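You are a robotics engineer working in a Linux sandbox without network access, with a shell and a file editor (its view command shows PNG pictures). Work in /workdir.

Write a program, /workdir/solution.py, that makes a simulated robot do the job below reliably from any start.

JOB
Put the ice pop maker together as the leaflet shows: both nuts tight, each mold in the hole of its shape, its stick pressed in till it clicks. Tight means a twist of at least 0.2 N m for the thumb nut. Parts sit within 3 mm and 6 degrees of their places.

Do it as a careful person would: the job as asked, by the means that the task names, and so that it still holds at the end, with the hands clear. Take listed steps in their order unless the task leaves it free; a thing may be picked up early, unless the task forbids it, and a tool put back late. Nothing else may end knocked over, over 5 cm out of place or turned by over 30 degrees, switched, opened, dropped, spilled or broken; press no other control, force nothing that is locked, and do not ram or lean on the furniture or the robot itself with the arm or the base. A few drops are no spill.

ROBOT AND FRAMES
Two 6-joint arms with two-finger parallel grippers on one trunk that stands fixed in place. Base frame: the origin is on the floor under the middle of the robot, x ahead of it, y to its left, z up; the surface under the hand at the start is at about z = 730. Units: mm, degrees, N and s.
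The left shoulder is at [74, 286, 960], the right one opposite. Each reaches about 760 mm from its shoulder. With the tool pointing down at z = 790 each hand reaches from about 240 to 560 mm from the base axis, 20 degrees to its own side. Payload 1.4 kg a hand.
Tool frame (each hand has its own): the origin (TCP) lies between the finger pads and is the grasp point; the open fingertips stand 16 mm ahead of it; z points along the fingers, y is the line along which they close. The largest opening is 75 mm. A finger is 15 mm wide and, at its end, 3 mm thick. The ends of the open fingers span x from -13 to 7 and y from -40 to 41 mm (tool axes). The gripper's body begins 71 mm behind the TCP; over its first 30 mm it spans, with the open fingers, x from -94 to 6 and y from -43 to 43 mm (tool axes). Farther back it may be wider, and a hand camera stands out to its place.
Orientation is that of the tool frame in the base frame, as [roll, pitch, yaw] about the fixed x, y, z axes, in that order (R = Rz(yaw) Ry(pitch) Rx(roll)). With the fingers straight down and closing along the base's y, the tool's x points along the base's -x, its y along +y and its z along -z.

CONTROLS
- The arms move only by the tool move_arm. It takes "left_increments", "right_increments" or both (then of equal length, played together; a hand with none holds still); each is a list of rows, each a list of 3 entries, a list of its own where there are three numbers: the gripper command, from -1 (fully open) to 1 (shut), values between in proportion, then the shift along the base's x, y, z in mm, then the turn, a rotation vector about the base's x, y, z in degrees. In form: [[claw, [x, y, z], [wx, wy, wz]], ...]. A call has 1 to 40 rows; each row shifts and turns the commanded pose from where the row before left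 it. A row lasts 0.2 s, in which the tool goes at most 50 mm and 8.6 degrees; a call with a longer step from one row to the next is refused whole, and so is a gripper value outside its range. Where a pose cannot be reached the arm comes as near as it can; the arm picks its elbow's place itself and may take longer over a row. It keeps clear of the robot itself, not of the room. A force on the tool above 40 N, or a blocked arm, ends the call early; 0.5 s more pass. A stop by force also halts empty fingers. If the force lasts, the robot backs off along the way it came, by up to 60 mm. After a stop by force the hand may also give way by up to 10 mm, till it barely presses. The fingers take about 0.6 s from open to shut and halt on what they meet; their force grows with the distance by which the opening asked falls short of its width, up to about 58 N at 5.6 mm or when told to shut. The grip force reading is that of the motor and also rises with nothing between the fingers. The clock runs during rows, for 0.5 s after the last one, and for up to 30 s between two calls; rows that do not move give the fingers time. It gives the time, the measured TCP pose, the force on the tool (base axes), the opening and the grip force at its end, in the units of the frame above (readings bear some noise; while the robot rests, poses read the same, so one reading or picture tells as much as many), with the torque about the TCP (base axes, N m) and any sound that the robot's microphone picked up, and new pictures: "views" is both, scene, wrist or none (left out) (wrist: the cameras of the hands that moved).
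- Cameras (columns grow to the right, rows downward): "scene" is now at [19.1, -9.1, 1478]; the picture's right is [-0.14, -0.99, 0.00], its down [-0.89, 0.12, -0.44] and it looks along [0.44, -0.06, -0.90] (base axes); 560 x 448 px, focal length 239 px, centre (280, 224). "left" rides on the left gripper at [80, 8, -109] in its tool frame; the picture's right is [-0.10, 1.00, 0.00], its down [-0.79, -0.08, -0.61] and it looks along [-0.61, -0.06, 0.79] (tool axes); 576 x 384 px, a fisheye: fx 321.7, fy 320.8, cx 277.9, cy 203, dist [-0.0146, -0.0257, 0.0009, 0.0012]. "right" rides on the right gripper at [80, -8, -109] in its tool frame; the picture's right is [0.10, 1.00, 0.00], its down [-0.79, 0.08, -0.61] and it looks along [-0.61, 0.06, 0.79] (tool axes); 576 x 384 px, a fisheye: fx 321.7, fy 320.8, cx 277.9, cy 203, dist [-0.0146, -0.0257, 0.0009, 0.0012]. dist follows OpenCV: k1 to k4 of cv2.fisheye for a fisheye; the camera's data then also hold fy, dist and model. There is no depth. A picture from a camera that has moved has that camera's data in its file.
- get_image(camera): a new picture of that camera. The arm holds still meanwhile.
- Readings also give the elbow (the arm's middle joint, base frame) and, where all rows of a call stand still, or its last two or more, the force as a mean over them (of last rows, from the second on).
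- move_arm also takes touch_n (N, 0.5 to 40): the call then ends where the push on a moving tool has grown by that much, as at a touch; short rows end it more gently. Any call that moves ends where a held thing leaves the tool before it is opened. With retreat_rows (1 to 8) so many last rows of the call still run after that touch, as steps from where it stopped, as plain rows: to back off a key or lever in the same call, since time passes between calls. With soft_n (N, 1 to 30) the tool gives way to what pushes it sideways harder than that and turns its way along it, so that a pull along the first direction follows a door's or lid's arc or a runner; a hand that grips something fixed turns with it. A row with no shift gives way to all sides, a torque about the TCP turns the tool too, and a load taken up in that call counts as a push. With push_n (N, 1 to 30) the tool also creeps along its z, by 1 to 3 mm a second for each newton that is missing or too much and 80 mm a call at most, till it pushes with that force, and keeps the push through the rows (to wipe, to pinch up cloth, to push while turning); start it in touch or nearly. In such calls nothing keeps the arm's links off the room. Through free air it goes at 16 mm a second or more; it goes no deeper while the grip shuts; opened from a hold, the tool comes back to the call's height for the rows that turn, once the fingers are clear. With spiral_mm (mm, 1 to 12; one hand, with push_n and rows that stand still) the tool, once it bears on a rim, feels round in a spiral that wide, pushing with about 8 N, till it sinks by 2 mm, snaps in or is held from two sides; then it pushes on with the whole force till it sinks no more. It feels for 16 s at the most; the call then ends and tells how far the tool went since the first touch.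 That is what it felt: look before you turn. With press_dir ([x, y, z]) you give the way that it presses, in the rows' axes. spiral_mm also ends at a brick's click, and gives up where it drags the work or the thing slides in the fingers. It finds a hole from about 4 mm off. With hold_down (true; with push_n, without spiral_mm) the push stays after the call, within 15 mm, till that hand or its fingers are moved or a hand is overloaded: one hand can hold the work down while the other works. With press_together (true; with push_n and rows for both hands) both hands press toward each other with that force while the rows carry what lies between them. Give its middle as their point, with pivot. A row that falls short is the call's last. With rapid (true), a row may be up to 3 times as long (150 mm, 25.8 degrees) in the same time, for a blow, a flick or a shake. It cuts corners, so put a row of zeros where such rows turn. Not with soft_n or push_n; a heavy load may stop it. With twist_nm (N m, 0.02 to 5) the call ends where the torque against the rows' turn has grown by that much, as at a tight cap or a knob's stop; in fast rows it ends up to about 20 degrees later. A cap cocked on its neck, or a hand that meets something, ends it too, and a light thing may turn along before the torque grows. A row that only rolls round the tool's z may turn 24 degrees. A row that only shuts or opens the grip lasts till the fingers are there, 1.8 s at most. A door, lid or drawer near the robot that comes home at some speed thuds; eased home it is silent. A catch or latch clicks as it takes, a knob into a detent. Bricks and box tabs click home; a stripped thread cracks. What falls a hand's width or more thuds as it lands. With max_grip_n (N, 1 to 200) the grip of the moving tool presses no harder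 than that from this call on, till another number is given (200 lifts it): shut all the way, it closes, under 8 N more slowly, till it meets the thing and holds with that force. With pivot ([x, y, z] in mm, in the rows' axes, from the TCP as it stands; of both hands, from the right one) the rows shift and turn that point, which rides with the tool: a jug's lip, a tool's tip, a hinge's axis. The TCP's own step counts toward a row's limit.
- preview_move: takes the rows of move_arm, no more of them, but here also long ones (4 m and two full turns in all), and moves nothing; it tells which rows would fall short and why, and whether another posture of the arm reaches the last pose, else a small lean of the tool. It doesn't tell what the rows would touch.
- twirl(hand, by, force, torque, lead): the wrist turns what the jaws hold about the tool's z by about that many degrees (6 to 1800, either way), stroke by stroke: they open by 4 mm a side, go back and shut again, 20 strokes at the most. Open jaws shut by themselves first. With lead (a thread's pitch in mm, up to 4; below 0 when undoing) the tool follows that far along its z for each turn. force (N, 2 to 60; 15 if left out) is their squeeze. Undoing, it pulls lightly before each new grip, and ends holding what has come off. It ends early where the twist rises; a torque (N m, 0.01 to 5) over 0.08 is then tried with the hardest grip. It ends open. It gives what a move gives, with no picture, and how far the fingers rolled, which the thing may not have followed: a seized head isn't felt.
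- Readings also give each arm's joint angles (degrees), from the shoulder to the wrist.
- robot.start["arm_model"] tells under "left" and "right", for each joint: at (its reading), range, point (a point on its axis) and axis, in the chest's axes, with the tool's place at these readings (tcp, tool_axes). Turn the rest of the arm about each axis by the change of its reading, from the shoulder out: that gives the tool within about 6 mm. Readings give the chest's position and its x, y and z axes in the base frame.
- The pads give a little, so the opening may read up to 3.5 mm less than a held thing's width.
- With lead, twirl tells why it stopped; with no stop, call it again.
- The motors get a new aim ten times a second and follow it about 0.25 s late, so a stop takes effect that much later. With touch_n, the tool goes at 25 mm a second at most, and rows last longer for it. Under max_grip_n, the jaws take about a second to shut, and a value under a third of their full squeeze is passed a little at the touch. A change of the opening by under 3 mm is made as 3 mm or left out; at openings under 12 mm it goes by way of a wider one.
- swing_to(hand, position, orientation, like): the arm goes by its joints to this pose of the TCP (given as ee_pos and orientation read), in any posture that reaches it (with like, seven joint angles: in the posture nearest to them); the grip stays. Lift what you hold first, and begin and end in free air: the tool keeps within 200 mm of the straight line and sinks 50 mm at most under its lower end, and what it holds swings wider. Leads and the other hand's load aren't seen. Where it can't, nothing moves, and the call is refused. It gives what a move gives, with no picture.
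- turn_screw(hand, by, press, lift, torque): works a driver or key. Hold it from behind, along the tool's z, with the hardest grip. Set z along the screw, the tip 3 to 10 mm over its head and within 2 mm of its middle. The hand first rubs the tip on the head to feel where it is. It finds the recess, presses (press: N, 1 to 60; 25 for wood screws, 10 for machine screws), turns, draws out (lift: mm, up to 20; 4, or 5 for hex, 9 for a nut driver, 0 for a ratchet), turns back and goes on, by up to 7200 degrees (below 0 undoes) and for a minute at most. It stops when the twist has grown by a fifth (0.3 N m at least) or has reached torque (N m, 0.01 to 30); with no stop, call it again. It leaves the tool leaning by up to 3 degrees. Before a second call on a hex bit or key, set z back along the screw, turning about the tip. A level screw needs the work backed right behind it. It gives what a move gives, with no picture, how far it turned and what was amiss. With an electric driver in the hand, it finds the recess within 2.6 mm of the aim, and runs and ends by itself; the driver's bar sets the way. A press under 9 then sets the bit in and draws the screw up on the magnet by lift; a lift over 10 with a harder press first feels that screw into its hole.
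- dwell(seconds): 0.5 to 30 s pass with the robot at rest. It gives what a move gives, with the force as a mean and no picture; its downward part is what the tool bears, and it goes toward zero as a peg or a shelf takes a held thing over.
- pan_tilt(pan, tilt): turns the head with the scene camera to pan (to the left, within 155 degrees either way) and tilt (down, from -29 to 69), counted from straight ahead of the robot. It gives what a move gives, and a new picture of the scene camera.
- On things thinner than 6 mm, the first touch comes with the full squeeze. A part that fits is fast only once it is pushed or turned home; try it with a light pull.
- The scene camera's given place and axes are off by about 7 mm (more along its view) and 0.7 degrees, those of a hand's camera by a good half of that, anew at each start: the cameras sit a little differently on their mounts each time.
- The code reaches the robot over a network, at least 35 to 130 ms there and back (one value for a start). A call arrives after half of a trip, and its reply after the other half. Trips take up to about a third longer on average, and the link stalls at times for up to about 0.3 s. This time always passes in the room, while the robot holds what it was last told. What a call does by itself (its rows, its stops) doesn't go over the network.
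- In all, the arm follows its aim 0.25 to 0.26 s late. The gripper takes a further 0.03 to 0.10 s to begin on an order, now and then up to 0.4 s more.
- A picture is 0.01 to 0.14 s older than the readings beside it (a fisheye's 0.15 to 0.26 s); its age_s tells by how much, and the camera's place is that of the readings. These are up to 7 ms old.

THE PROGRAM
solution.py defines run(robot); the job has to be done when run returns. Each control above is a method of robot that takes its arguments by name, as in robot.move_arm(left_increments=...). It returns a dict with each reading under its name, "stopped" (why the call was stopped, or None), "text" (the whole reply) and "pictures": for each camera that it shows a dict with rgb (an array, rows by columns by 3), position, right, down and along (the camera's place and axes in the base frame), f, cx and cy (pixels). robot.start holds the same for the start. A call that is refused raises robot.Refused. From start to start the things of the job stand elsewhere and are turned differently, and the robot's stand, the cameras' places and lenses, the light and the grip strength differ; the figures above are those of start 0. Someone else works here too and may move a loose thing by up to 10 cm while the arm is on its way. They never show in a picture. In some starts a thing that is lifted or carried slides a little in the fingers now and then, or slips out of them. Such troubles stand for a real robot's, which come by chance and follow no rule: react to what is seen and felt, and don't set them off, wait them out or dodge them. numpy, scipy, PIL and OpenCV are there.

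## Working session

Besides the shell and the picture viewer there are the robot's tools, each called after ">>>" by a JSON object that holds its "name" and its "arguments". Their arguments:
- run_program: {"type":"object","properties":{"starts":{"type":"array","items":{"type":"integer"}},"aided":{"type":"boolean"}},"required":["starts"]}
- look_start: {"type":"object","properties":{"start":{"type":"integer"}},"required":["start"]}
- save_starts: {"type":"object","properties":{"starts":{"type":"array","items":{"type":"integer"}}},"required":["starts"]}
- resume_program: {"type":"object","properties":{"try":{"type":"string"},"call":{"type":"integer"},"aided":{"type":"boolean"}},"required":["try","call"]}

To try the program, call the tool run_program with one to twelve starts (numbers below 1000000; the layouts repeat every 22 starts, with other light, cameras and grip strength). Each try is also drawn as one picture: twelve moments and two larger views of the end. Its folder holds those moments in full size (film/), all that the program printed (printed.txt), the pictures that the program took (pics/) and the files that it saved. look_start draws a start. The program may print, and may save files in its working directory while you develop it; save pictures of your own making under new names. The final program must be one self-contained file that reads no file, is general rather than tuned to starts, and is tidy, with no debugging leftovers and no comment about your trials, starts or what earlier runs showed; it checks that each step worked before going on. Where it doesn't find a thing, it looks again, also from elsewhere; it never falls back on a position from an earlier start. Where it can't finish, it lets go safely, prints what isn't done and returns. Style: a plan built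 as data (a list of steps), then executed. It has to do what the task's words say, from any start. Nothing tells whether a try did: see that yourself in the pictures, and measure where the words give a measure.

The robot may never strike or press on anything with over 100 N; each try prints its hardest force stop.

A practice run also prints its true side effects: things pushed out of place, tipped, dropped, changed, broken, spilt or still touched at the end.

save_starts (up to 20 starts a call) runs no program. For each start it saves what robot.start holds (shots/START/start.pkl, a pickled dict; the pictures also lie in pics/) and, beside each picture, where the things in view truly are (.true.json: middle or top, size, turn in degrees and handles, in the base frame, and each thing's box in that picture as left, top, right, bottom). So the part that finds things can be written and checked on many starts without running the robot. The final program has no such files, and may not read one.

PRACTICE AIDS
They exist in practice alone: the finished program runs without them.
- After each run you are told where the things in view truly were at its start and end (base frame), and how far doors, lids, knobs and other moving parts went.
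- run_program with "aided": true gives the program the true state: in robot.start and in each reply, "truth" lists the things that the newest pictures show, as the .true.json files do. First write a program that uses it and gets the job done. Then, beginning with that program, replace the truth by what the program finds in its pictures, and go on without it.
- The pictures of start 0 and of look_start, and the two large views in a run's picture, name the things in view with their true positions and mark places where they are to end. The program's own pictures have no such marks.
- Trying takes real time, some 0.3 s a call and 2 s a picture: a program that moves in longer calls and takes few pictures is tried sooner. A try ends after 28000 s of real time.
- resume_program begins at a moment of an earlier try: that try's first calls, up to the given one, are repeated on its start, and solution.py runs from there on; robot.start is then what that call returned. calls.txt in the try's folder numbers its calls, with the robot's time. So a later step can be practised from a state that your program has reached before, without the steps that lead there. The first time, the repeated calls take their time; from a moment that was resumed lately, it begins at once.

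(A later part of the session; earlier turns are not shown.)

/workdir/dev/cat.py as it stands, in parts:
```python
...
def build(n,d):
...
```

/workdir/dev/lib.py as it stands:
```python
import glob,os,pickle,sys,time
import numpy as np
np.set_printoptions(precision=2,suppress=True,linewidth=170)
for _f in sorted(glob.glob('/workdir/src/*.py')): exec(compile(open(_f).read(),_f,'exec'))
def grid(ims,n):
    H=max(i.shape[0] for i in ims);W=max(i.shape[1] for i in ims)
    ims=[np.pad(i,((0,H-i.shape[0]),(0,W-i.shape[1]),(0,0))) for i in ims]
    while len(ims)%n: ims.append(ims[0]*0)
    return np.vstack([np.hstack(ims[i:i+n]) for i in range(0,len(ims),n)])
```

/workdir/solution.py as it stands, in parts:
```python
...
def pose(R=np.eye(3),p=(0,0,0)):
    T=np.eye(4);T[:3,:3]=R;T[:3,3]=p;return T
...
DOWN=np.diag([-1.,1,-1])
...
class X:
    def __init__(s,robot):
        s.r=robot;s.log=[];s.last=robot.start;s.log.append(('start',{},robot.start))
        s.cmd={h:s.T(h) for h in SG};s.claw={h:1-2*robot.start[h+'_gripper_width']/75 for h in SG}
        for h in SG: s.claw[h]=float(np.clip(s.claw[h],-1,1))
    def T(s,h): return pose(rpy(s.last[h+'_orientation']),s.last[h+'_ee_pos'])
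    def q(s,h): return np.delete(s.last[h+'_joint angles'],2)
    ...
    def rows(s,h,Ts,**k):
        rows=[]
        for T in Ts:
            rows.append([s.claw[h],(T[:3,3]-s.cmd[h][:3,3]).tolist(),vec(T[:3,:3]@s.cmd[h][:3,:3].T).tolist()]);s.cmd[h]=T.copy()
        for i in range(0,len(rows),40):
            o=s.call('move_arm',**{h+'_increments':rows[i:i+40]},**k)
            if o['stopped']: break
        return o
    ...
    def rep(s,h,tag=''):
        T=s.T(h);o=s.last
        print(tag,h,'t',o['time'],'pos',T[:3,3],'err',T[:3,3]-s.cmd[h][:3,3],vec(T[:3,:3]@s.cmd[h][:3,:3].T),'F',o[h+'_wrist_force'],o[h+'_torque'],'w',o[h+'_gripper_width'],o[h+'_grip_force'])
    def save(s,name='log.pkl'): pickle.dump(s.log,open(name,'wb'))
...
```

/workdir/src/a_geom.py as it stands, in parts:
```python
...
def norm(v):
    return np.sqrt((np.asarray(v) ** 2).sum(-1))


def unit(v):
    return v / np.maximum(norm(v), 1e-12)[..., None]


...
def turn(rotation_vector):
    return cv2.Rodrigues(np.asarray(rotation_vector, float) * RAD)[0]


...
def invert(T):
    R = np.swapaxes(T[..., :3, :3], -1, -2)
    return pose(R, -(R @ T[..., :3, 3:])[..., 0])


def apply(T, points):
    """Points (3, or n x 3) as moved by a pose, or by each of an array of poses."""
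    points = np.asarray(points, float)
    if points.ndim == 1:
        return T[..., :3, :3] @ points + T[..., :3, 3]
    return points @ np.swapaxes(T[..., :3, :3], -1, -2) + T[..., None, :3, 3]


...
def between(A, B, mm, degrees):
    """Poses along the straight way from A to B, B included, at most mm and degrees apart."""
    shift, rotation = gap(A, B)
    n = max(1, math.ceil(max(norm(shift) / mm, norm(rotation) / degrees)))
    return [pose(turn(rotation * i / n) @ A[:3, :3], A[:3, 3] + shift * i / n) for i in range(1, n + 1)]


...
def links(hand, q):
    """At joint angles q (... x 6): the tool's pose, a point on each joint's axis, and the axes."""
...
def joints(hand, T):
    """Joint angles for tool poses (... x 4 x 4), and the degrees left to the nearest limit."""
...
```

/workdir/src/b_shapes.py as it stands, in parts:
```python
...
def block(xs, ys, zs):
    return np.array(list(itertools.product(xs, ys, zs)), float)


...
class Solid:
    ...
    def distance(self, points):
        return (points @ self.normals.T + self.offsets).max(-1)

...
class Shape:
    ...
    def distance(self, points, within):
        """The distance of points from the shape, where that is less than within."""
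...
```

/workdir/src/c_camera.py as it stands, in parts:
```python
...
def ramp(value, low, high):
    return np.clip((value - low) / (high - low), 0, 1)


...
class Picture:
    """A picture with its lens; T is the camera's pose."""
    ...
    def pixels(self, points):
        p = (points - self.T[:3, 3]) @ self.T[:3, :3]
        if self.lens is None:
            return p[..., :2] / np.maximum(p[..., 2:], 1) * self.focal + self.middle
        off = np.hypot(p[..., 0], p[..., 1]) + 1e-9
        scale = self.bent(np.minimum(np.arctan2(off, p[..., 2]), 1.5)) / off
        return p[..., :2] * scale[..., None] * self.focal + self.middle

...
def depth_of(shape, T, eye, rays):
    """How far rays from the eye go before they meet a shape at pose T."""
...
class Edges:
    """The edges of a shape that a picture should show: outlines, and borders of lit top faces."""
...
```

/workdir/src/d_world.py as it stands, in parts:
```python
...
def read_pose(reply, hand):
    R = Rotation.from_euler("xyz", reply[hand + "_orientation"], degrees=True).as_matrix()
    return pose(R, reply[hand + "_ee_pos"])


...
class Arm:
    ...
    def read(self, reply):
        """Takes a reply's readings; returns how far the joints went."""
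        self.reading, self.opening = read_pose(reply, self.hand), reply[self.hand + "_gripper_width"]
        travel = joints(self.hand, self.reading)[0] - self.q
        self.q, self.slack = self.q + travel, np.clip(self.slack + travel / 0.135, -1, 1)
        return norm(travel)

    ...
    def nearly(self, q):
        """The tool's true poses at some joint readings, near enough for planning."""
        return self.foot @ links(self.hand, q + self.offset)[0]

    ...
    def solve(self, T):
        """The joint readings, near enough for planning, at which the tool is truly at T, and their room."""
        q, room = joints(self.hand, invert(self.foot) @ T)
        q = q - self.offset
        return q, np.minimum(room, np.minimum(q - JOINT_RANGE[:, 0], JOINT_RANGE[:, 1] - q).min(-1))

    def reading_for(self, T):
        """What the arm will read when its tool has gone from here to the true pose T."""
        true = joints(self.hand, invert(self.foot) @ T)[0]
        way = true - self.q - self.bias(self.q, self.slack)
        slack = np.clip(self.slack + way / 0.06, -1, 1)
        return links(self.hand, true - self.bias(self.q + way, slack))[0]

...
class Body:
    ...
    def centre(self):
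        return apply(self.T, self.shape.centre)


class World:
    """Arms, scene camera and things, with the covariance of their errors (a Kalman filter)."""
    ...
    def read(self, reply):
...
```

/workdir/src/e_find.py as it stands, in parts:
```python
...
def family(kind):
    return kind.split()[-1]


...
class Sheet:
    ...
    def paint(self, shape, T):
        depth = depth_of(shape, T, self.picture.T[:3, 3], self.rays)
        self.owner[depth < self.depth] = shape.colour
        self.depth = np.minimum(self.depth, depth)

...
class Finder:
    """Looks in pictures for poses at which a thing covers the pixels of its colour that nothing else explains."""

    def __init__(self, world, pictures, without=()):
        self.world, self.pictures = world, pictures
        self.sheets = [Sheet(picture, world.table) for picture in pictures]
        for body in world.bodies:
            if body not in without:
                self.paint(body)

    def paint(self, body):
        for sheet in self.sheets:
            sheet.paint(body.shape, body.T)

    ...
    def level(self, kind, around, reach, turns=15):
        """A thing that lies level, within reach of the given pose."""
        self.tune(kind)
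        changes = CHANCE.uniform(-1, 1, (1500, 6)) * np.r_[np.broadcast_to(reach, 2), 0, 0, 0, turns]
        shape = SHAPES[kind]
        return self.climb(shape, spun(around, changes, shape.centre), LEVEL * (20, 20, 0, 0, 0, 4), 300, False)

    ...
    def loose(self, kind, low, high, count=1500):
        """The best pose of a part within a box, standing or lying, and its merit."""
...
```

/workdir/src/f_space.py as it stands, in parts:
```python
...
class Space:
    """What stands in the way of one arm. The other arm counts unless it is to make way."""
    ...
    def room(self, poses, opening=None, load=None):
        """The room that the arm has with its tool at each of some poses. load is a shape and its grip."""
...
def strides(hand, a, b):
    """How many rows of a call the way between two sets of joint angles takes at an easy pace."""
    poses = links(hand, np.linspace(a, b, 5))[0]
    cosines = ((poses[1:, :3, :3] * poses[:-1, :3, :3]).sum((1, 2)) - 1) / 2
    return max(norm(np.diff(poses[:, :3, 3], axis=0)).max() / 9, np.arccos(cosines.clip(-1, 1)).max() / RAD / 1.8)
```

```bash
cd /workdir; cat > src/g_rig.py <<'E'
# ------------------------------------------------------------------ moving and looking

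LENS = np.array([80.0, 0, -109])
SIGHT = rot(Y, -20) @ Z
PARKED = np.array([-58.0, -8, 92, 82, 90, 0])


class Failure(Exception):
    """Something did not work out; the step that it belongs to is begun again."""


def in_sight(world, T, points, without=()):
    """Which points the camera of a hand at pose T would show."""
    x, y, z = (apply(invert(T), points) - LENS).T
    seen = (z > 0) & (-x > 0.06 * z) & (-x < 0.62 * z) & (abs(y) < 0.8 * z)
    eye = apply(T, LENS)
    for shape, place in [(PLATFORM, np.eye(4))] + [(body.shape, body.T) for body in world.bodies if body not in without]:
        i = np.flatnonzero(seen)
        seen[i] = depth_of(shape, place, eye, unit(points[i] - eye)) > norm(points[i] - eye) - 3
    return seen


class Rig:
    """The robot, with the estimate that its readings and pictures feed."""

    def __init__(self, robot):
        self.robot, self.reply = robot, robot.start
        self.world = World(robot.start)
        self.arms = self.world.arms
        self.aims = {hand: arm.reading for hand, arm in self.arms.items()}
        self.openings = {hand: FULL_OPEN for hand in HANDS}
        self.looks = {hand: 0 for hand in HANDS}

    def call(self, name, **options):
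        self.reply = getattr(self.robot, name)(**options)
        self.world.read(self.reply)
        return self.reply

    def row(self, hand, T):
        shift, rotation = gap(self.aims[hand], T)
        self.aims[hand] = T
        return [float(np.clip(1 - 2 * self.openings[hand] / FULL_OPEN, -1, 1)), shift.tolist(), rotation.tolist()]

    def play(self, hand, aims, **options):
        """Aims the motors at each pose in turn; tells whether the arm went through all of them."""
        for first in range(0, len(aims), 40):
            rows = [self.row(hand, T) for T in aims[first:first + 40]]
            reply = self.call("move_arm", **{hand + "_increments": rows}, **options)
            if reply["stopped"] or any("out of reach" in key for key in reply):
                self.aims[hand] = self.arms[hand].reading
                return False
        return True

    def aim_for(self, hand, T):
        """Where to aim the motors for the tool to go from where it is to the true pose T."""
        arm = self.arms[hand]
        shift, rotation = gap(arm.reading, arm.reading_for(T))
        return pose(turn(rotation) @ self.aims[hand][:3, :3], self.aims[hand][:3, 3] + shift)

    def slide(self, hand, T, pace=12, rest=1, **options):
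        """Moves the tool straight to T, by at most pace mm a row."""
        aims = between(self.aims[hand], self.aim_for(hand, T), pace, min(pace / 2, 6))
        return self.play(hand, aims + aims[-1:] * rest, **options)

    def settle(self, hand, T, mm=0.5, degrees=0.4, tries=4):
        """Takes out what the soft joints have left of the way to T."""
        for _ in range(tries):
            shift, rotation = gap(self.arms[hand].T, T)
            if norm(shift) < mm and norm(rotation) < degrees:
                break
            self.slide(hand, T)

    def travel(self, hand, T, without=()):
        """Takes the tool to T by a free way."""
        arm = self.arms[hand]
        route = Space(self.world, hand, without).route(T)
        if route is None:
            self.park(OTHER[hand])
            route = Space(self.world, hand, without).route(T)
        if route is None:
            raise Failure(f"the {hand} hand finds no free way")
        route[0], route[-1] = (joints(hand, each)[0] for each in (self.aims[hand], arm.reading_for(T)))
        aims = []
        for a, b in zip(route, route[1:]):
            count = strides(hand, a, b) + 2
            times = np.linspace(0, 1, 200)
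            speeds = np.cumsum(np.minimum(np.minimum(times, 1 - times) * count / 2, 1) + 0.01)
            shares = np.interp(np.linspace(0, 1, math.ceil(count) + 1), times, speeds - speeds[0])[1:]
            aims += list(links(hand, a + (b - a) * (shares / shares[-1])[:, None])[0])
        if not self.play(hand, aims):
            raise Failure(f"the {hand} arm was stopped on its way: {self.reply['stopped']}")

    def park(self, hand):
        arm = self.arms[hand]
        if abs(arm.q - PARKED).max() > 3:
            if Space(self.world, hand).route(arm.nearly(PARKED)) is None:
                raise Failure(f"the {hand} arm cannot make way")
            self.travel(hand, arm.nearly(PARKED))

    def open_to(self, hand, opening, **options):
        self.openings[hand] = opening
        self.play(hand, [self.aims[hand]] * 2, **options)

    def snap(self, *hands):
        """Pictures of the hands' cameras, once the arms are at rest."""
        rows = {hand + "_increments": [self.row(hand, self.aims[hand])] for hand in hands}
        shown = self.call("move_arm", **rows, views="wrist")["pictures"]
        return [self.world.picture(hand, shown[hand]) for hand in hands]

    def look(self, *hands, bodies=None):
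        """Takes pictures and refines the estimate by them."""
        pictures = self.snap(*hands)
        for hand in hands:
            self.looks[hand] += 1
        self.world.fit(pictures, bodies, with_fingers=all(self.looks[hand] < 5 for hand in hands))
        return pictures

    def overview(self):
        """A picture of the head camera with both arms out of its way."""
        for hand in HANDS:
            self.park(hand)
        return self.world.picture("scene", self.call("pan_tilt", pan=0, tilt=60)["pictures"]["scene"])

    def viewpoints(self, hand, targets, near, far, count, steepest=0, flattest=65):
        """Free poses, at random, from which a hand's camera looks at one of the targets."""
        arm, tries = self.arms[hand], 40 * count
        R = rot(Z, CHANCE.uniform(0, 360, tries)) @ rot(Y, CHANCE.uniform(0, 90, tries))
        R = R @ rot(Z, CHANCE.uniform(0, 360, tries)) @ DOWN
        sight, targets = R @ SIGHT, targets[CHANCE.integers(len(targets), size=tries)]
        poses = pose(R, targets - sight * CHANCE.uniform(near, far, (tries, 1)) - R @ LENS)
        slope = np.arccos(-sight[:, 2]) / RAD
        poses = poses[(arm.solve(poses)[1] > 6) & (slope > steepest) & (slope < flattest)][:3 * count]
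        if len(poses):
            load = arm.load and (arm.load.shape, arm.load.grip)
            poses = poses[Space(self.world, hand).room(poses, load=load) > 24]
        return poses[:count]

    def scan(self, hand, points, most, earlier=(), near=220, far=380):
        """Takes pictures until each of the points was seen from several sides, or so many are taken."""
        arm, pictures, sides = self.arms[hand], [], [[] for _ in points]
        poses = self.viewpoints(hand, points, near, far, 140)
        seen = np.array([in_sight(self.world, T, points) for T in poses])
        to_eyes = np.array([apply(T, LENS) - points for T in poses])
        worth = seen * np.minimum(290 / norm(to_eyes), 1) ** 2 if len(poses) else None
        while len(poses) and len(pictures) < most:
            effort = 1 + 0.002 * abs(arm.solve(poses)[0] - arm.q).max(1)
            best = (worth.sum(1) / effort).argmax()
            if worth[best].sum() < 0.02 * len(points):
                break
            self.travel(hand, poses[best])
            pictures += self.look(hand)
            apart = np.arccos((unit(to_eyes) * unit(to_eyes[best])).sum(-1).clip(-1, 1)) / RAD
            worth *= 1 - seen[best] * (1 - 0.5 * ramp(apart, 10, 45))
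        return pictures
E
sed -i 's/arm, pictures, sides = self.arms\[hand\], \[\], \[\[\] for _ in points\]/arm, pictures = self.arms[hand], []/; s/def scan(self, hand, points, most, earlier=(), near/def scan(self, hand, points, most, near/' src/g_rig.py
cat > src/h_survey.py <<'E'
# ------------------------------------------------------------------ the survey of the table

STANDING = np.array([6, 6, 0.3, 0.05, 0.05, 2])


def lattice(low, high, height, step=25):
    return block(np.arange(low[0], high[0], step), np.arange(low[1], high[1], step), (height,))


class Surveyor(Rig):
    """Finds the things on the table, and finds them again."""

    def find_furniture(self):
        world, picture = self.world, self.overview()
        finder = Finder(world, [picture])

        def find(kind, around, reach, turns=12):
            T, _, share = finder.level(kind, around, reach, turns)
            if share < 0.5:
                raise Failure(f"the {kind} is not seen")
            body = world.add(kind, T, STANDING * (1, 1, 10 if kind == "plate" else 1, 1, 1, 1))
            finder.paint(body)
            return T[:3, 3]

        base = find("base", pose(rot(Z, 90), (450, 0, TABLE)), (220, 300))
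        rack = find("rack", pose(at=base + (-50, -300, 0)), 130)
        board = find("board", pose(at=base + (-50, 300, 0)), 130)
        find("plate", pose(at=board + 20 * Z), 130)
        find("leaflet", pose(at=(rack + board) / 2 + 190 * X), 40, 5)
        world.fit([picture], world.bodies)
        world.table = np.array([rack[:2] - (190, 240), board[:2] + (200, 240)])
        return picture

    def free_of_things(self, points):
        for body in self.world.bodies:
            points = points[body.shape.distance(apply(invert(body.T), points), 5) > 4]
        return points

    def survey(self):
        world = self.world
        for hand in HANDS:
            self.open_to(hand, FULL_OPEN)
        pictures = [self.find_furniture()]
        rack, board = world.one("rack").T, world.one("board").T
        for x in (0, 95):
            world.add("stand", rack @ pose(rot(Z, 90), (x, -80, BOARD_TOP)), np.array([3, 3, 0.5, 1, 1, 2]))
        left = lattice(board[:2, 3] - (190, 230), board[:2, 3] + (160, 60), TABLE + 60)
        right = self.free_of_things(lattice(rack[:2, 3] - (220, 180), rack[:2, 3] + (160, 220), TABLE + 25))
        right = np.vstack([right, apply(rack, np.repeat(RACK_HOLES, 4, 0) + 20 * Z)])
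        for hand, points, most in (("left", left, 5), ("right", right, 8)):
            pictures += self.scan(hand, points, most)
            self.park(hand)
        for picture in pictures:
            world.aim(picture)
        self.collect(pictures, np.r_[120, world.table[0, 1] - 50, TABLE], np.r_[world.table[1] + 50, TABLE + 140])

    def collect(self, pictures, low, high):
        """Adds the missing parts that the pictures show within a box."""
        world, finder = self.world, Finder(self.world, pictures)
        for kind in sorted(PARTS, key=lambda kind: family(kind) != "mold"):
            while len(world.all(kind)) < 2:
                T, merit = finder.loose(kind, low, high)
                if not merit:
                    break
                body = world.add(kind, T, np.array([2, 2, 2, 2, 2, 4.0]))
                world.fit(pictures, [body], current=False)
                finder.paint(body)
E
cat > dev/hooks.py <<'E'
# ---- development hooks (not part of the final program)
import pickle as _pickle, time as _time, io as _io, os as _os, traceback as _tb
np.set_printoptions(precision=2,suppress=True,linewidth=170)
_NAMED={**{'S:'+k:v for k,v in SHAPES.items()}}
class _P(_pickle.Pickler):
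    def persistent_id(s,o):
        if isinstance(o,type) and globals().get(o.__name__) is o and o.__module__==World.__module__: return 'C:'+o.__name__
        if isinstance(o,Shape): return [k for k,v in _NAMED.items() if v is o][0]
        if isinstance(o,_Robot): return 'R'
    def reducer_override(s,o):
        t=type(o)
        if globals().get(t.__name__) is t and t.__module__==World.__module__ and not isinstance(o,(Shape,tuple)):
            return object.__new__,(t,),o.__dict__
        return NotImplemented
class _U(_pickle.Unpickler):
    def persistent_load(s,k): return None if k=='R' else globals()[k[2:]] if k[0]=='C' else _NAMED[k]
def _dump(o,f): _P(open(f,'wb')).dump(o)
def _load(f): return _U(open(f,'rb')).load()
class _Robot:
    def __init__(s,r,n=0):
        s.r=r;s.start=r.start;s.Refused=r.Refused;s.n=n;s.f=open('log.pkl','wb');s.put('start',{},r.start);s.t=0
    def put(s,name,k,o):
        o=dict(o);o['pictures']={c:dict(p,rgb=cv2.imencode('.png',p['rgb'])[1]) for c,p in (o.get('pictures') or {}).items()}
        _pickle.dump((s.n,name,k,o),s.f);s.f.flush()
    def __getattr__(s,name):
        def f(**k):
            o=getattr(s.r,name)(**k);s.n+=1;s.put(name,k,o);s.t=o.get('time',s.t)
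            if o.get('stopped'): print(f'  [{s.n}] stopped:',o['stopped'])
            for key in o:
                if 'out of reach' in key: print(f'  [{s.n}]',key,o[key])
            return o
        return f
def brief(b): return f'{b.kind} {b.centre.round(1)} z{b.T[:3,2].round(2)} x{b.T[:3,0].round(2)} sup {b.support:.2f}/{b.evidence:.0f}'
def overlay(w,c,sc=1.5,crop=None):
    im=cv2.resize(c.rgb[...,::-1].clip(0,255).astype(np.uint8),None,fx=sc,fy=sc,interpolation=cv2.INTER_CUBIC)
    for b in w.bodies:
        e=Edges(c,b.shape,b.T,[(o.shape,o.T) for o in w.bodies if o is not b])
        for u,k in zip((c.pixels(apply(b.T,b.shape.points[e.index]))+.5)*sc-.5,e.by_colour): cv2.circle(im,tuple((u*16).astype(int).tolist()),14,(255,0,255) if k else (0,0,0),-1,cv2.LINE_AA,4)
    if crop is not None: im=im[int(crop[1]*sc):int(crop[3]*sc),int(crop[0]*sc):int(crop[2]*sc)]
    return im[::-1,::-1].copy() if c.name!='scene' else im
_look=Rig.look
def _look2(self,*hands,**k):
    _os.makedirs('w',exist_ok=True)
    pics=self.snap(*hands);_dump((self.world,k),f'w/{self.robot.n}_before.pkl')
    snap=self.snap;self.snap=lambda *h:pics
    try: r=_look(self,*hands,**k)
    finally: del self.snap
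    _dump(self.world,f'w/{self.robot.n}.pkl')
    return r
Rig.look=_look2
def checkpoint(job,tag=''):
    _os.makedirs('w',exist_ok=True);_dump(job,f'w/job{job.robot.n}.pkl');print(f'== [{job.robot.n}] t={job.robot.t} cpu={_time.process_time():.0f} {tag}')
def resumed(robot,folder,n):
    job=_load(f'/workdir/runs/{folder}/w/job{n}.pkl');job.robot=_Robot(robot,n);return job
def rep(job,h,tag=''):
    o=job.reply;a=job.arms[h];s,r=gap(a.reading,job.aims[h])
    print(f'[{job.robot.n}]',tag,h,'T',a.T[:3,3],'lag',s,r,'F',o[h+'_wrist_force'],o[h+'_torque'],'w',o[h+'_gripper_width'],o[h+'_grip_force'])
E
cat > dev/build.py <<'E'
import glob,sys
src='\n\n'.join(open(f).read() for f in sorted(glob.glob('/workdir/src/*.py')))
if len(sys.argv)>1: src+='\n\n'+open('/workdir/dev/hooks.py').read()+'\n\n'+open(sys.argv[1]).read()
open('/workdir/solution.py','w').write(src)
E
cat > dev/x1.py <<'E'
def run(robot):
    job=Surveyor(_Robot(robot))
    try: job.survey()
    except Exception: _tb.print_exc(file=__import__('sys').stdout)
    checkpoint(job,'survey')
    for b in job.world.bodies: print(brief(b))
E
cat > dev/vw.py <<'E'
from lib import *
exec(compile(open('/workdir/dev/hooks.py').read(),'hooks','exec'))
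load,dump=_load,_dump
def oldlog(run):
    L=pickle.load(open(f'/workdir/runs/{run}/log.pkl','rb'))
    for i in range(1,len(L)):
        for k,v in L[i-1][2].items():
            if k!='pictures': L[i][2].setdefault(k,v)
    return [l[2] for l in L]
def folder(run): return sorted(glob.glob(f'/workdir/runs/{run}'))[-1]
def log(run):
    f=open(folder(run)+'/log.pkl','rb');L={}
    while True:
        try: n,name,k,o=pickle.load(f)
        except Exception: return L
        L[n]=dict(o,name=name,args=k)
def decoded(p): return dict(p,rgb=cv2.imdecode(p['rgb'],1))
def seen(run,n,L=None,before=False):
    L=L or log(run);w=load(f'{folder(run)}/w/{n}_before.pkl')[0] if before else load(f'{folder(run)}/w/{n}.pkl')
    return w,[w.picture(h,decoded(p)) for h,p in L[n]['pictures'].items()]
E
cat > dev/sh.py <<'E'
# sh.py RUN scale [raw] calls... -> v/a.png
from vw import *
run,sc=sys.argv[1],float(sys.argv[2]);L=log(run);ims=[];args=sys.argv[3:];raw='raw' in args;crop=None;cols=None
for a in args:
    if a=='raw': continue
    if a[0]=='c': x0,y0,x1,y1=map(int,a[1:].split(','));crop=(576-x1,384-y1,576-x0,384-y0);continue
    if a[0]=='n': cols=int(a[1:]);continue
    for n in ([n for n in L if L[n]['pictures'] and int(a.split('-')[0])<=n<=int(a.split('-')[-1])]):
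        if os.path.exists(f'{folder(run)}/w/{n}.pkl'):
            w,pics=seen(run,n,L)
        else: w=World(L[n]);pics=[w.picture(h,decoded(p)) for h,p in L[n]['pictures'].items()]
        if raw: w.bodies=[]
        for c in pics:
            im=overlay(w,c,sc,crop)[:int(384*sc)].copy();cv2.putText(im,f'{n}{c.name[0]}',(5,20),0,.7,(0,255,255),2);ims.append(im)
cv2.imwrite('/workdir/v/a.png',grid(ims,cols or max(1,min(len(ims),1750//ims[0].shape[1]))))
E
cat > dev/fake.py <<'E'
# a kinematic stand-in for the robot, for dry runs of motion code (pictures are those of the start)
from vw import *
class Fake:
    class Refused(Exception): pass
    def __init__(s,n):
        s.start=pickle.load(open(f'/workdir/shots/{n}/start.pkl','rb'));s.o=dict(s.start);s.T={h:read_pose(s.o,h) for h in HANDS};s.rows=0
    def reply(s,pics):
        for h in HANDS: s.o[h+'_ee_pos']=s.T[h][:3,3].tolist();s.o[h+'_orientation']=Rotation.from_matrix(s.T[h][:3,:3]).as_euler('xyz',degrees=True).tolist()
        P={}
        for h in pics:
            p=dict(s.start['pictures'][h])
            if h!='scene':
                C=s.T[h]@invert(read_pose(s.start,h))@Picture(h,p).T;p.update(position=C[:3,3],right=C[:3,0],down=C[:3,1],along=C[:3,2],rgb=p['rgb']*0+90)
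            P[h]=p
        return dict(s.o,pictures=P,stopped=None,time=s.rows*.2)
    def pan_tilt(s,**k): return s.reply(['scene'])
    def move_arm(s,views=None,**k):
        hs=[h for h in HANDS if h+'_increments' in k]
        for h in hs:
            for c,d,w in k[h+'_increments']:
                assert norm(d)<=50 and norm(w)<=8.6,(d,w)
                s.T[h]=pose(turn(w)@s.T[h][:3,:3],s.T[h][:3,3]+d);s.rows+=1;assert joints(h,s.T[h])[1]>-1,joints(h,s.T[h]);s.o[h+'_gripper_width']=(1-c)*37.5
        return s.reply(hs if views else [])
E
cat > dev/t21.py <<'E'
from fake import *
import cProfile,pstats
os.makedirs('/tmp/dry',exist_ok=True);os.chdir('/tmp/dry')
exec(open('/workdir/dev/x1.py').read())
r=Fake(int(sys.argv[1]));cProfile.run('run(r)','/tmp/prof');print(r.rows)
pstats.Stats('/tmp/prof').sort_stats('cumtime').print_stats(22)
print(links('left',PARKED)[0])
E
python3 dev/t21.py 1 2>&1 | cut -c1-170 | tail -60
```

```text
Traceback (most recent call last):
  File "/workdir/dev/t21.py", line 5, in <module>
    r=Fake(int(sys.argv[1]));cProfile.run('run(r)','/tmp/prof');print(r.rows)
                             ~~~~~~~~~~~~^^^^^^^^^^^^^^^^^^^^^^
  File "<string>", line 1, in <module>
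  File "<string>", line 2, in run
NameError: name '_Robot' is not defined. Did you mean: 'robot'?
```

```bash
cd /workdir; cat dev/vw.py | sed 's/^from lib import \*/exec(open("\/workdir\/dev\/lib.py").read())/' > dev/vw2 && mv dev/vw2 dev/vw.py; for f in vw fake; do echo "__all__=[k for k in globals() if k[:2]!='__']" >> dev/$f.py; done; python3 dev/t21.py 1 2>&1 | cut -c1-150 | tail -60
```

```text
== [33] t=52.2 cpu=25 survey
base [497.4 -69.  747.5] z[0. 0. 1.] x[ 0.  1. -0.] sup 0.00/237
rack [ 442.  -374.7  765.7] z[-0.  0.  1.] x[ 1. -0.  0.] sup 0.00/364
board [446.4 241.2 734. ] z[ 0. -0.  1.] x[ 1. -0. -0.] sup 0.00/72
plate [448.5 309.2 760.9] z[-0. -0.  1.] x[ 1.   -0.01  0.  ] sup 0.00/5
leaflet [731.  -64.5 861. ] z[-0.  0.  1.] x[1.   0.03 0.  ] sup 0.64/87
stand [ 441.7 -454.7  782. ] z[-0.  0.  1.] x[ 0.  1. -0.] sup 0.00/48
stand [ 536.7 -455.2  782. ] z[-0.  0.  1.] x[ 0.  1. -0.] sup 0.00/41
261
Mon Dec 28 11:47:48 2026    /tmp/prof

         1703638 function calls (1685252 primitive calls) in 16.785 seconds

   Ordered by: cumulative time
   List reduced from 514 to 22 due to restriction <22>

   ncalls  tottime  percall  cumtime  percall filename:lineno(function)
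        1    0.000    0.000   16.785   16.785 {built-in method builtins.exec}
        1    0.000    0.000   16.785   16.785 <string>:1(<module>)
        1    0.000    0.000   16.785   16.785 <string>:1(run)
        1    0.010    0.010   16.749   16.749 /workdir/src/h_survey.py:39(survey)
        1    0.000    0.000   13.268   13.268 /workdir/src/h_survey.py:57(collect)
        7    0.006    0.001   12.142    1.735 /workdir/src/e_find.py:160(loose)
       25    0.083    0.003   11.886    0.475 /workdir/src/e_find.py:106(climb)
      778    0.945    0.001   11.777    0.015 /workdir/src/e_find.py:87(score)
     8380    0.947    0.000    9.895    0.001 /workdir/src/e_find.py:63(rate)
     9752    5.145    0.001    5.501    0.001 /workdir/src/c_camera.py:50(pixels)
   104364    3.298    0.000    3.298    0.000 {method 'reduce' of 'numpy.ufunc' objects}
    50234    0.284    0.000    2.801    0.000 /workdir/src/a_geom.py:33(norm)
    78846    0.036    0.000    2.727    0.000 {method 'sum' of 'numpy.ndarray' objects}
        2    0.005    0.002    2.282    1.141 /workdir/src/g_rig.py:138(scan)
       13    0.001    0.000    1.728    0.133 hooks:42(_look2)
       17    0.014    0.001    1.636    0.096 /workdir/src/d_world.py:267(fit)
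       13    0.000    0.000    1.475    0.113 /workdir/src/g_rig.py:110(look)
     8886    0.013    0.000    1.393    0.000 /workdir/src/c_camera.py:28(sample)
     8886    1.312    0.000    1.312    0.000 {remap}
     5050    0.105    0.000    1.273    0.000 /workdir/src/c_camera.py:90(depth_of)
        2    0.000    0.000    1.248    0.624 /workdir/src/e_find.py:72(__init__)


[[  -0.51   -0.85    0.13  185.11]
 [  -0.82    0.53    0.21  500.21]
 [  -0.24    0.     -0.97 1062.9 ]
 [   0.      0.      0.      1.  ]]
```

```bash
cd /workdir; python3 - <<'E'
s=open('src/a_geom.py').read()
s=s.replace("return np.sqrt((np.asarray(v) ** 2).sum(-1))",'return np.sqrt(np.einsum("...i,...i", v, v))')
open('src/a_geom.py','w').write(s)
E
python3 dev/build.py dev/x1.py
```

```text
(no output)
```

>>> {"name": "run_program", "arguments": {"starts": [3,9,14]}}

```text
start 3: the program ran to its end; ended at 78 s after 33 calls; force stops 0; side effects: none; picture: runs/007_start3/film.png
truly, at the start (base frame, mm): freezer base middle [562.0, -61.0, 747.0], turned -88.0 degrees; end stand middle [540.0, -450.0, 782.0], turned -90.0 degrees; end stand middle [635.0, -450.0, 782.0], turned -90.0 degrees; mold plate middle [540.0, 310.0, 761.0], turned 0.0 degrees; round mold middle [450.0, 200.0, 782.0], turned 0.0 degrees; round mold middle [427.0, 118.0, 782.0], turned -92.0 degrees; square mold middle [540.0, 200.0, 782.0], turned 0.0 degrees; square mold middle [540.0, 138.0, 782.0], turned 0.0 degrees; flat mold middle [630.0, 200.0, 782.0], turned 0.0 degrees; flat mold middle [630.0, 138.0, 782.0], turned 0.0 degrees; thumb nut middle [383.0, -475.0, 744.0], turned 150.0 degrees; thumb nut middle [414.0, -338.0, 747.0], turned 18.0 degrees; round pop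 stick middle [470.0, -440.0, 762.0], turned 83.0 degrees; round pop stick middle [465.0, -355.0, 800.0], turned -90.0 degrees; square pop stick middle [615.0, -355.0, 800.0], turned -90.0 degrees; square pop stick middle [358.0, -275.0, 753.0], turned 175.0 degrees
truly, at the end (base frame, mm): freezer base middle [562.0, -61.0, 747.0], turned -88.0 degrees; end stand middle [540.0, -450.0, 782.0], turned -90.0 degrees; end stand middle [635.0, -450.0, 782.0], turned -90.0 degrees; mold plate middle [540.0, 310.0, 761.0], turned 0.0 degrees; round mold middle [450.0, 200.0, 782.0], turned 0.0 degrees; round mold middle [427.0, 118.0, 782.0], turned -92.0 degrees; square mold middle [540.0, 200.0, 782.0], turned 0.0 degrees; square mold middle [540.0, 138.0, 782.0], turned 0.0 degrees; flat mold middle [630.0, 200.0, 782.0], turned 0.0 degrees; flat mold middle [630.0, 138.0, 782.0], turned 0.0 degrees; thumb nut middle [383.0, -475.0, 744.0], turned 150.0 degrees; thumb nut middle [414.0, -338.0, 747.0], turned 18.0 degrees; round pop stick middle [470.0, -440.0, 762.0], turned 83.0 degrees; round pop stick middle [465.0, -355.0, 800.0], turned -90.0 degrees; square pop stick middle [615.0, -355.0, 800.0], turned -90.0 degrees; square pop stick middle [358.0, -275.0, 753.0], turned 175.0 degrees
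== [33] t=77.9 cpu=39 survey
base [569.1 -66.2 747.9] z[0. 0. 1.] x[-0.03  1.    0.  ] sup 0.85/144
rack [ 546.  -375.3  765.6] z[-0.  0.  1.] x[1. 0. 0.] sup 0.89/261
board [546.9 238.9 733.8] z[-0. -0.  1.] x[ 1. -0.  0.] sup 0.48/20
plate [547.  304.2 762.2] z[0. 0. 1.] x[ 1. -0. -0.] sup 0.00/0
leaflet [822.2 -64.5 861. ] z[-0.  0.  1.] x[1. 0. 0.] sup 0.76/78
stand [ 546.  -455.3  781.7] z[ 0. -0.  1.] x[-0.  1.  0.] sup 0.00/0
stand [ 640.9 -455.3  781.9] z[-0.  0.  1.] x[-0.  1. -0.] sup 0.00/0
round mold [433.8 112.2 782.8] z[-0. -0.  1.] x[ 0.73 -0.69 -0.  ] sup 0.73/536
round mold [457.  194.4 783. ] z[-0. -0.  1.] x[-0.71  0.7   0.  ] sup 0.73/559
square mold [547.2 194.1 782.5] z[ 0.01 -0.01  1.  ] x[ 1.   -0.02 -0.01] sup 0.68/416
square mold [546.7 132.4 782.5] z[ 0. -0.  1.] x[ 1.   -0.01 -0.  ] sup 0.74/413
flat mold [637.2 194.1 782.6] z[ 0.   -0.01  1.  ] x[-1. -0.  0.] sup 0.68/468
flat mold [636.4 132.3 783.2] z[ 0. -0.  1.] x[-1. -0.  0.] sup 0.72/440
nut [ 419.9 -343.6  747.6] z[-0.01 -0.01  1.  ] x[-0.74 -0.68 -0.01] sup 0.75/191
nut [ 389.7 -480.   743.7] z[-0.32 -0.04  0.95] x[-0.81 -0.5  -0.29] sup 0.81/146
round stick [ 471.3 -360.6  799.4] z[-0.01  0.    1.  ] x[-0.02  1.   -0.  ] sup 0.79/534
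round stick [ 476.8 -446.   761.9] z[ 0.11  0.95 -0.28] x[-0.05 -0.28 -0.96] sup 0.76/358
square stick [ 364.  -280.2  752.7] z[-0.08 -0.95 -0.32] x[ 1.   -0.09  0.02] sup 0.82/609
square stick [ 621.3 -360.6  799.7] z[-0.02  0.    1.  ] x[-0.01 -1.    0.  ] sup 0.78/438
flat stick [ 546.4 -360.6  799.4] z[-0.01  0.    1.  ] x[ 0.  1. -0.] sup 0.78/544
flat stick [ 548.4 -292.1  754.1] z[ 0.15 -0.96 -0.23] x[-0.99 -0.15 -0.01] sup 0.61/229

start 9: the program ran to its end; ended at 78 s after 33 calls; force stops 0; side effects: none; picture: runs/007_start9/film.png
truly, at the start (base frame, mm): freezer base middle [540.0, -65.0, 747.0], turned -90.0 degrees; end stand middle [490.0, -450.0, 782.0], turned -90.0 degrees; end stand middle [585.0, -450.0, 782.0], turned -90.0 degrees; mold plate middle [490.0, 310.0, 761.0], turned 0.0 degrees; round mold middle [400.0, 200.0, 782.0], turned 0.0 degrees; round mold middle [400.0, 138.0, 782.0], turned 0.0 degrees; square mold middle [490.0, 200.0, 782.0], turned 0.0 degrees; square mold middle [470.0, 126.0, 782.0], turned -178.0 degrees; flat mold middle [580.0, 200.0, 782.0], turned 0.0 degrees; flat mold middle [580.0, 138.0, 782.0], turned 0.0 degrees; thumb nut middle [334.0, -319.0, 744.0], turned -8.0 degrees; thumb nut middle [366.0, -272.0, 747.0], turned 84.0 degrees; round pop stick middle [490.0, -280.0, 800.0], turned -90.0 degrees; round pop stick middle [433.0, -393.0, 762.0], turned 34.0 degrees; square pop stick middle [565.0, -355.0, 800.0], turned -90.0 degrees; square pop stick middle [415.0, -280.0, 800.0], turned -90.0 degrees
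truly, at the end (base frame, mm): freezer base middle [540.0, -65.0, 747.0], turned -90.0 degrees; end stand middle [490.0, -450.0, 782.0], turned -90.0 degrees; end stand middle [585.0, -450.0, 782.0], turned -90.0 degrees; mold plate middle [490.0, 310.0, 761.0], turned 0.0 degrees; round mold middle [400.0, 200.0, 782.0], turned 0.0 degrees; round mold middle [400.0, 138.0, 782.0], turned 0.0 degrees; square mold middle [490.0, 200.0, 782.0], turned 0.0 degrees; square mold middle [470.0, 126.0, 782.0], turned -178.0 degrees; flat mold middle [580.0, 200.0, 782.0], turned 0.0 degrees; flat mold middle [580.0, 138.0, 782.0], turned 0.0 degrees; thumb nut middle [334.0, -319.0, 744.0], turned -8.0 degrees; thumb nut middle [366.0, -272.0, 747.0], turned 84.0 degrees; round pop stick middle [490.0, -280.0, 800.0], turned -90.0 degrees; round pop stick middle [433.0, -393.0, 762.0], turned 34.0 degrees; square pop stick middle [565.0, -355.0, 800.0], turned -90.0 degrees; square pop stick middle [415.0, -280.0, 800.0], turned -90.0 degrees
== [33] t=78.1 cpu=36 survey
base [554.1 -63.6 748. ] z[0. 0. 1.] x[-0.  1. -0.] sup 0.63/61
rack [ 504.5 -368.3  765.6] z[-0.  0.  1.] x[1. 0. 0.] sup 0.67/347
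board [502.3 246.1 733.8] z[-0. -0.  1.] x[1.   0.01 0.  ] sup 0.82/47
plate [502.4 311.2 761.7] z[0. 0. 1.] x[ 1.  0. -0.] sup 0.38/124
leaflet [782.7 -46.  861. ] z[-0.  0.  1.] x[ 1.   -0.06  0.  ] sup 0.78/76
stand [ 504.9 -448.5  781.6] z[-0.  0.  1.] x[-0.  1. -0.] sup 0.85/62
stand [ 599.6 -448.4  781.8] z[-0.01 -0.    1.  ] x[-0.  1.  0.] sup 0.81/49
round mold [413.1 200.8 782.7] z[-0. -0.  1.] x[0.68 0.74 0.  ] sup 0.70/589
round mold [413.  138.6 782.9] z[ 0. -0.  1.] x[ 0.97 -0.23 -0.  ] sup 0.76/531
square mold [503.  200.8 782.4] z[0. 0. 1.] x[ 1. -0. -0.] sup 0.77/681
square mold [483.4 127.  782.6] z[-0. -0.  1.] x[-0.03  1.    0.  ] sup 0.80/624
flat mold [593.2 201.6 782.6] z[0. 0. 1.] x[-1.   -0.01  0.  ] sup 0.75/521
flat mold [593.3 139.6 782.9] z[-0.  0.  1.] x[-1. -0. -0.] sup 0.77/466
nut [ 348.8 -317.1  744.2] z[-0.38 -0.02  0.93] x[-0.93  0.07 -0.37] sup 0.83/196
nut [ 380.1 -270.8  748.1] z[ 0.02 -0.    1.  ] x[ 0.25 -0.97 -0.01] sup 0.81/167
round stick [ 504.2 -278.8  800.1] z[-0.01  0.    1.  ] x[ 0.01  1.   -0.  ] sup 0.82/505
round stick [ 447.5 -391.2  762.1] z[ 0.8   0.53 -0.28] x[0.22 0.18 0.96] sup 0.76/236
square stick [ 429.4 -278.9  800.1] z[-0.01  0.    1.  ] x[-0.01 -1.    0.  ] sup 0.87/455
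square stick [ 579.5 -353.6  800.4] z[-0.01 -0.    1.  ] x[0.01 1.   0.  ] sup 0.83/394
flat stick [ 504.4 -353.7  800.2] z[-0.01  0.    1.  ] x[ 0.  1. -0.] sup 0.82/464
flat stick [ 579.2 -278.7  800. ] z[-0.01 -0.    1.  ] x[ 0.01 -1.   -0.  ] sup 0.83/437

start 14: the program ran to its end; ended at 75 s after 33 calls; force stops 0; side effects: none; picture: runs/007_start14/film.png
truly, at the start (base frame, mm): freezer base middle [490.0, 35.0, 747.0], turned -90.0 degrees; end stand middle [440.0, -350.0, 782.0], turned -90.0 degrees; end stand middle [535.0, -350.0, 782.0], turned -90.0 degrees; mold plate middle [440.0, 410.0, 761.0], turned 0.0 degrees; round mold middle [350.0, 300.0, 782.0], turned 0.0 degrees; round mold middle [350.0, 238.0, 782.0], turned 0.0 degrees; square mold middle [440.0, 300.0, 782.0], turned 0.0 degrees; square mold middle [440.0, 238.0, 782.0], turned 0.0 degrees; flat mold middle [530.0, 300.0, 782.0], turned 0.0 degrees; flat mold middle [530.0, 238.0, 782.0], turned 0.0 degrees; thumb nut middle [365.0, -320.0, 747.0], turned -90.0 degrees; thumb nut middle [297.0, -347.0, 747.0], turned 44.0 degrees; round pop stick middle [299.0, -229.0, 762.0], turned 80.0 degrees; round pop stick middle [436.0, -185.0, 762.0], turned -70.0 degrees; square pop stick middle [515.0, -255.0, 800.0], turned -90.0 degrees; square pop stick middle [276.0, -115.0, 753.0], turned 123.0 degrees
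truly, at the end (base frame, mm): freezer base middle [490.0, 35.0, 747.0], turned -90.0 degrees; end stand middle [440.0, -350.0, 782.0], turned -90.0 degrees; end stand middle [535.0, -350.0, 782.0], turned -90.0 degrees; mold plate middle [440.0, 410.0, 761.0], turned 0.0 degrees; round mold middle [350.0, 300.0, 782.0], turned 0.0 degrees; round mold middle [350.0, 238.0, 782.0], turned 0.0 degrees; square mold middle [440.0, 300.0, 782.0], turned 0.0 degrees; square mold middle [440.0, 238.0, 782.0], turned 0.0 degrees; flat mold middle [530.0, 300.0, 782.0], turned 0.0 degrees; flat mold middle [530.0, 238.0, 782.0], turned 0.0 degrees; thumb nut middle [365.0, -320.0, 747.0], turned -90.0 degrees; thumb nut middle [297.0, -347.0, 747.0], turned 44.0 degrees; round pop stick middle [299.0, -229.0, 762.0], turned 80.0 degrees; square pop stick middle [515.0, -255.0, 800.0], turned -90.0 degrees; square pop stick middle [276.0, -115.0, 753.0], turned 123.0 degrees; flat pop stick middle [515.0, -180.0, 800.0], turned -90.0 degrees
== [33] t=74.7 cpu=33 survey
base [494.5  32.8 748. ] z[0. 0. 1.] x[ 0.01  1.   -0.  ] sup 0.00/0
rack [ 442.5 -271.6  765.7] z[-0.  0.  1.] x[ 1. -0.  0.] sup 0.67/181
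board [446.3 342.4 733.8] z[-0. -0.  1.] x[ 1.   -0.01  0.  ] sup 0.00/0
plate [446.9 407.9 761.4] z[0. 0. 1.] x[ 1.   -0.01 -0.  ] sup 0.00/0
leaflet [715.   48.7 861. ] z[-0.  0.  1.] x[1.   0.02 0.  ] sup 0.86/99
stand [ 442.3 -351.5  781.6] z[ 0. -0.  1.] x[0. 1. 0.] sup 0.80/73
stand [ 537.2 -352.   781.5] z[ 0. -0.  1.] x[0.01 1.   0.  ] sup 0.85/72
round mold [356.  298.6 782.4] z[-0. -0.  1.] x[-0.8   0.59 -0.  ] sup 0.74/523
round mold [355.5 236.5 782.5] z[-0.  0.  1.] x[ 0.15 -0.99  0.  ] sup 0.80/489
square mold [445.8 298.1 782.5] z[ 0. -0.  1.] x[ 1.   -0.01 -0.  ] sup 0.73/693
square mold [445.5 236.  782.4] z[0. 0. 1.] x[ 1.   -0.01 -0.  ] sup 0.78/581
flat mold [536.1 297.5 782.4] z[-0.  0.  1.] x[-1.    0.01 -0.  ] sup 0.71/609
flat mold [535.4 235.4 782.5] z[0. 0. 1.] x[-1.  0.  0.] sup 0.77/512
nut [ 299.4 -347.7  748.5] z[0.   0.01 1.  ] x[-0.83 -0.56  0.01] sup 0.85/194
nut [ 367.4 -321.1  748.3] z[-0.01  0.02  1.  ] x[ 0.95  0.31 -0.  ] sup 0.80/191
round stick [ 302.5 -230.3  762.6] z[ 0.17  0.94 -0.29] x[0.02 0.29 0.96] sup 0.85/398
round stick [ 438.3 -186.5  763.2] z[ 0.35 -0.9  -0.27] x[-0.57  0.02 -0.82] sup 0.71/76
square stick [ 279.7 -115.9  753.9] z[-0.79 -0.52 -0.33] x[ 0.54 -0.84  0.01] sup 0.86/422
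square stick [ 517.9 -256.7  800.5] z[-0.02 -0.01  1.  ] x[-0.01 -1.   -0.01] sup 0.83/296
flat stick [ 518.3 -182.4  800.2] z[-0.01  0.    1.  ] x[ 0.01  1.   -0.  ] sup 0.82/343
flat stick [ 434.  -310.8  753. ] z[ 0.89 -0.45  0.08] x[0.45 0.89 0.02] sup 0.80/318
```

```bash
cd /workdir; python3 dev/sh.py 007_start14 0.75 0-40
```

```text
(no output)
```

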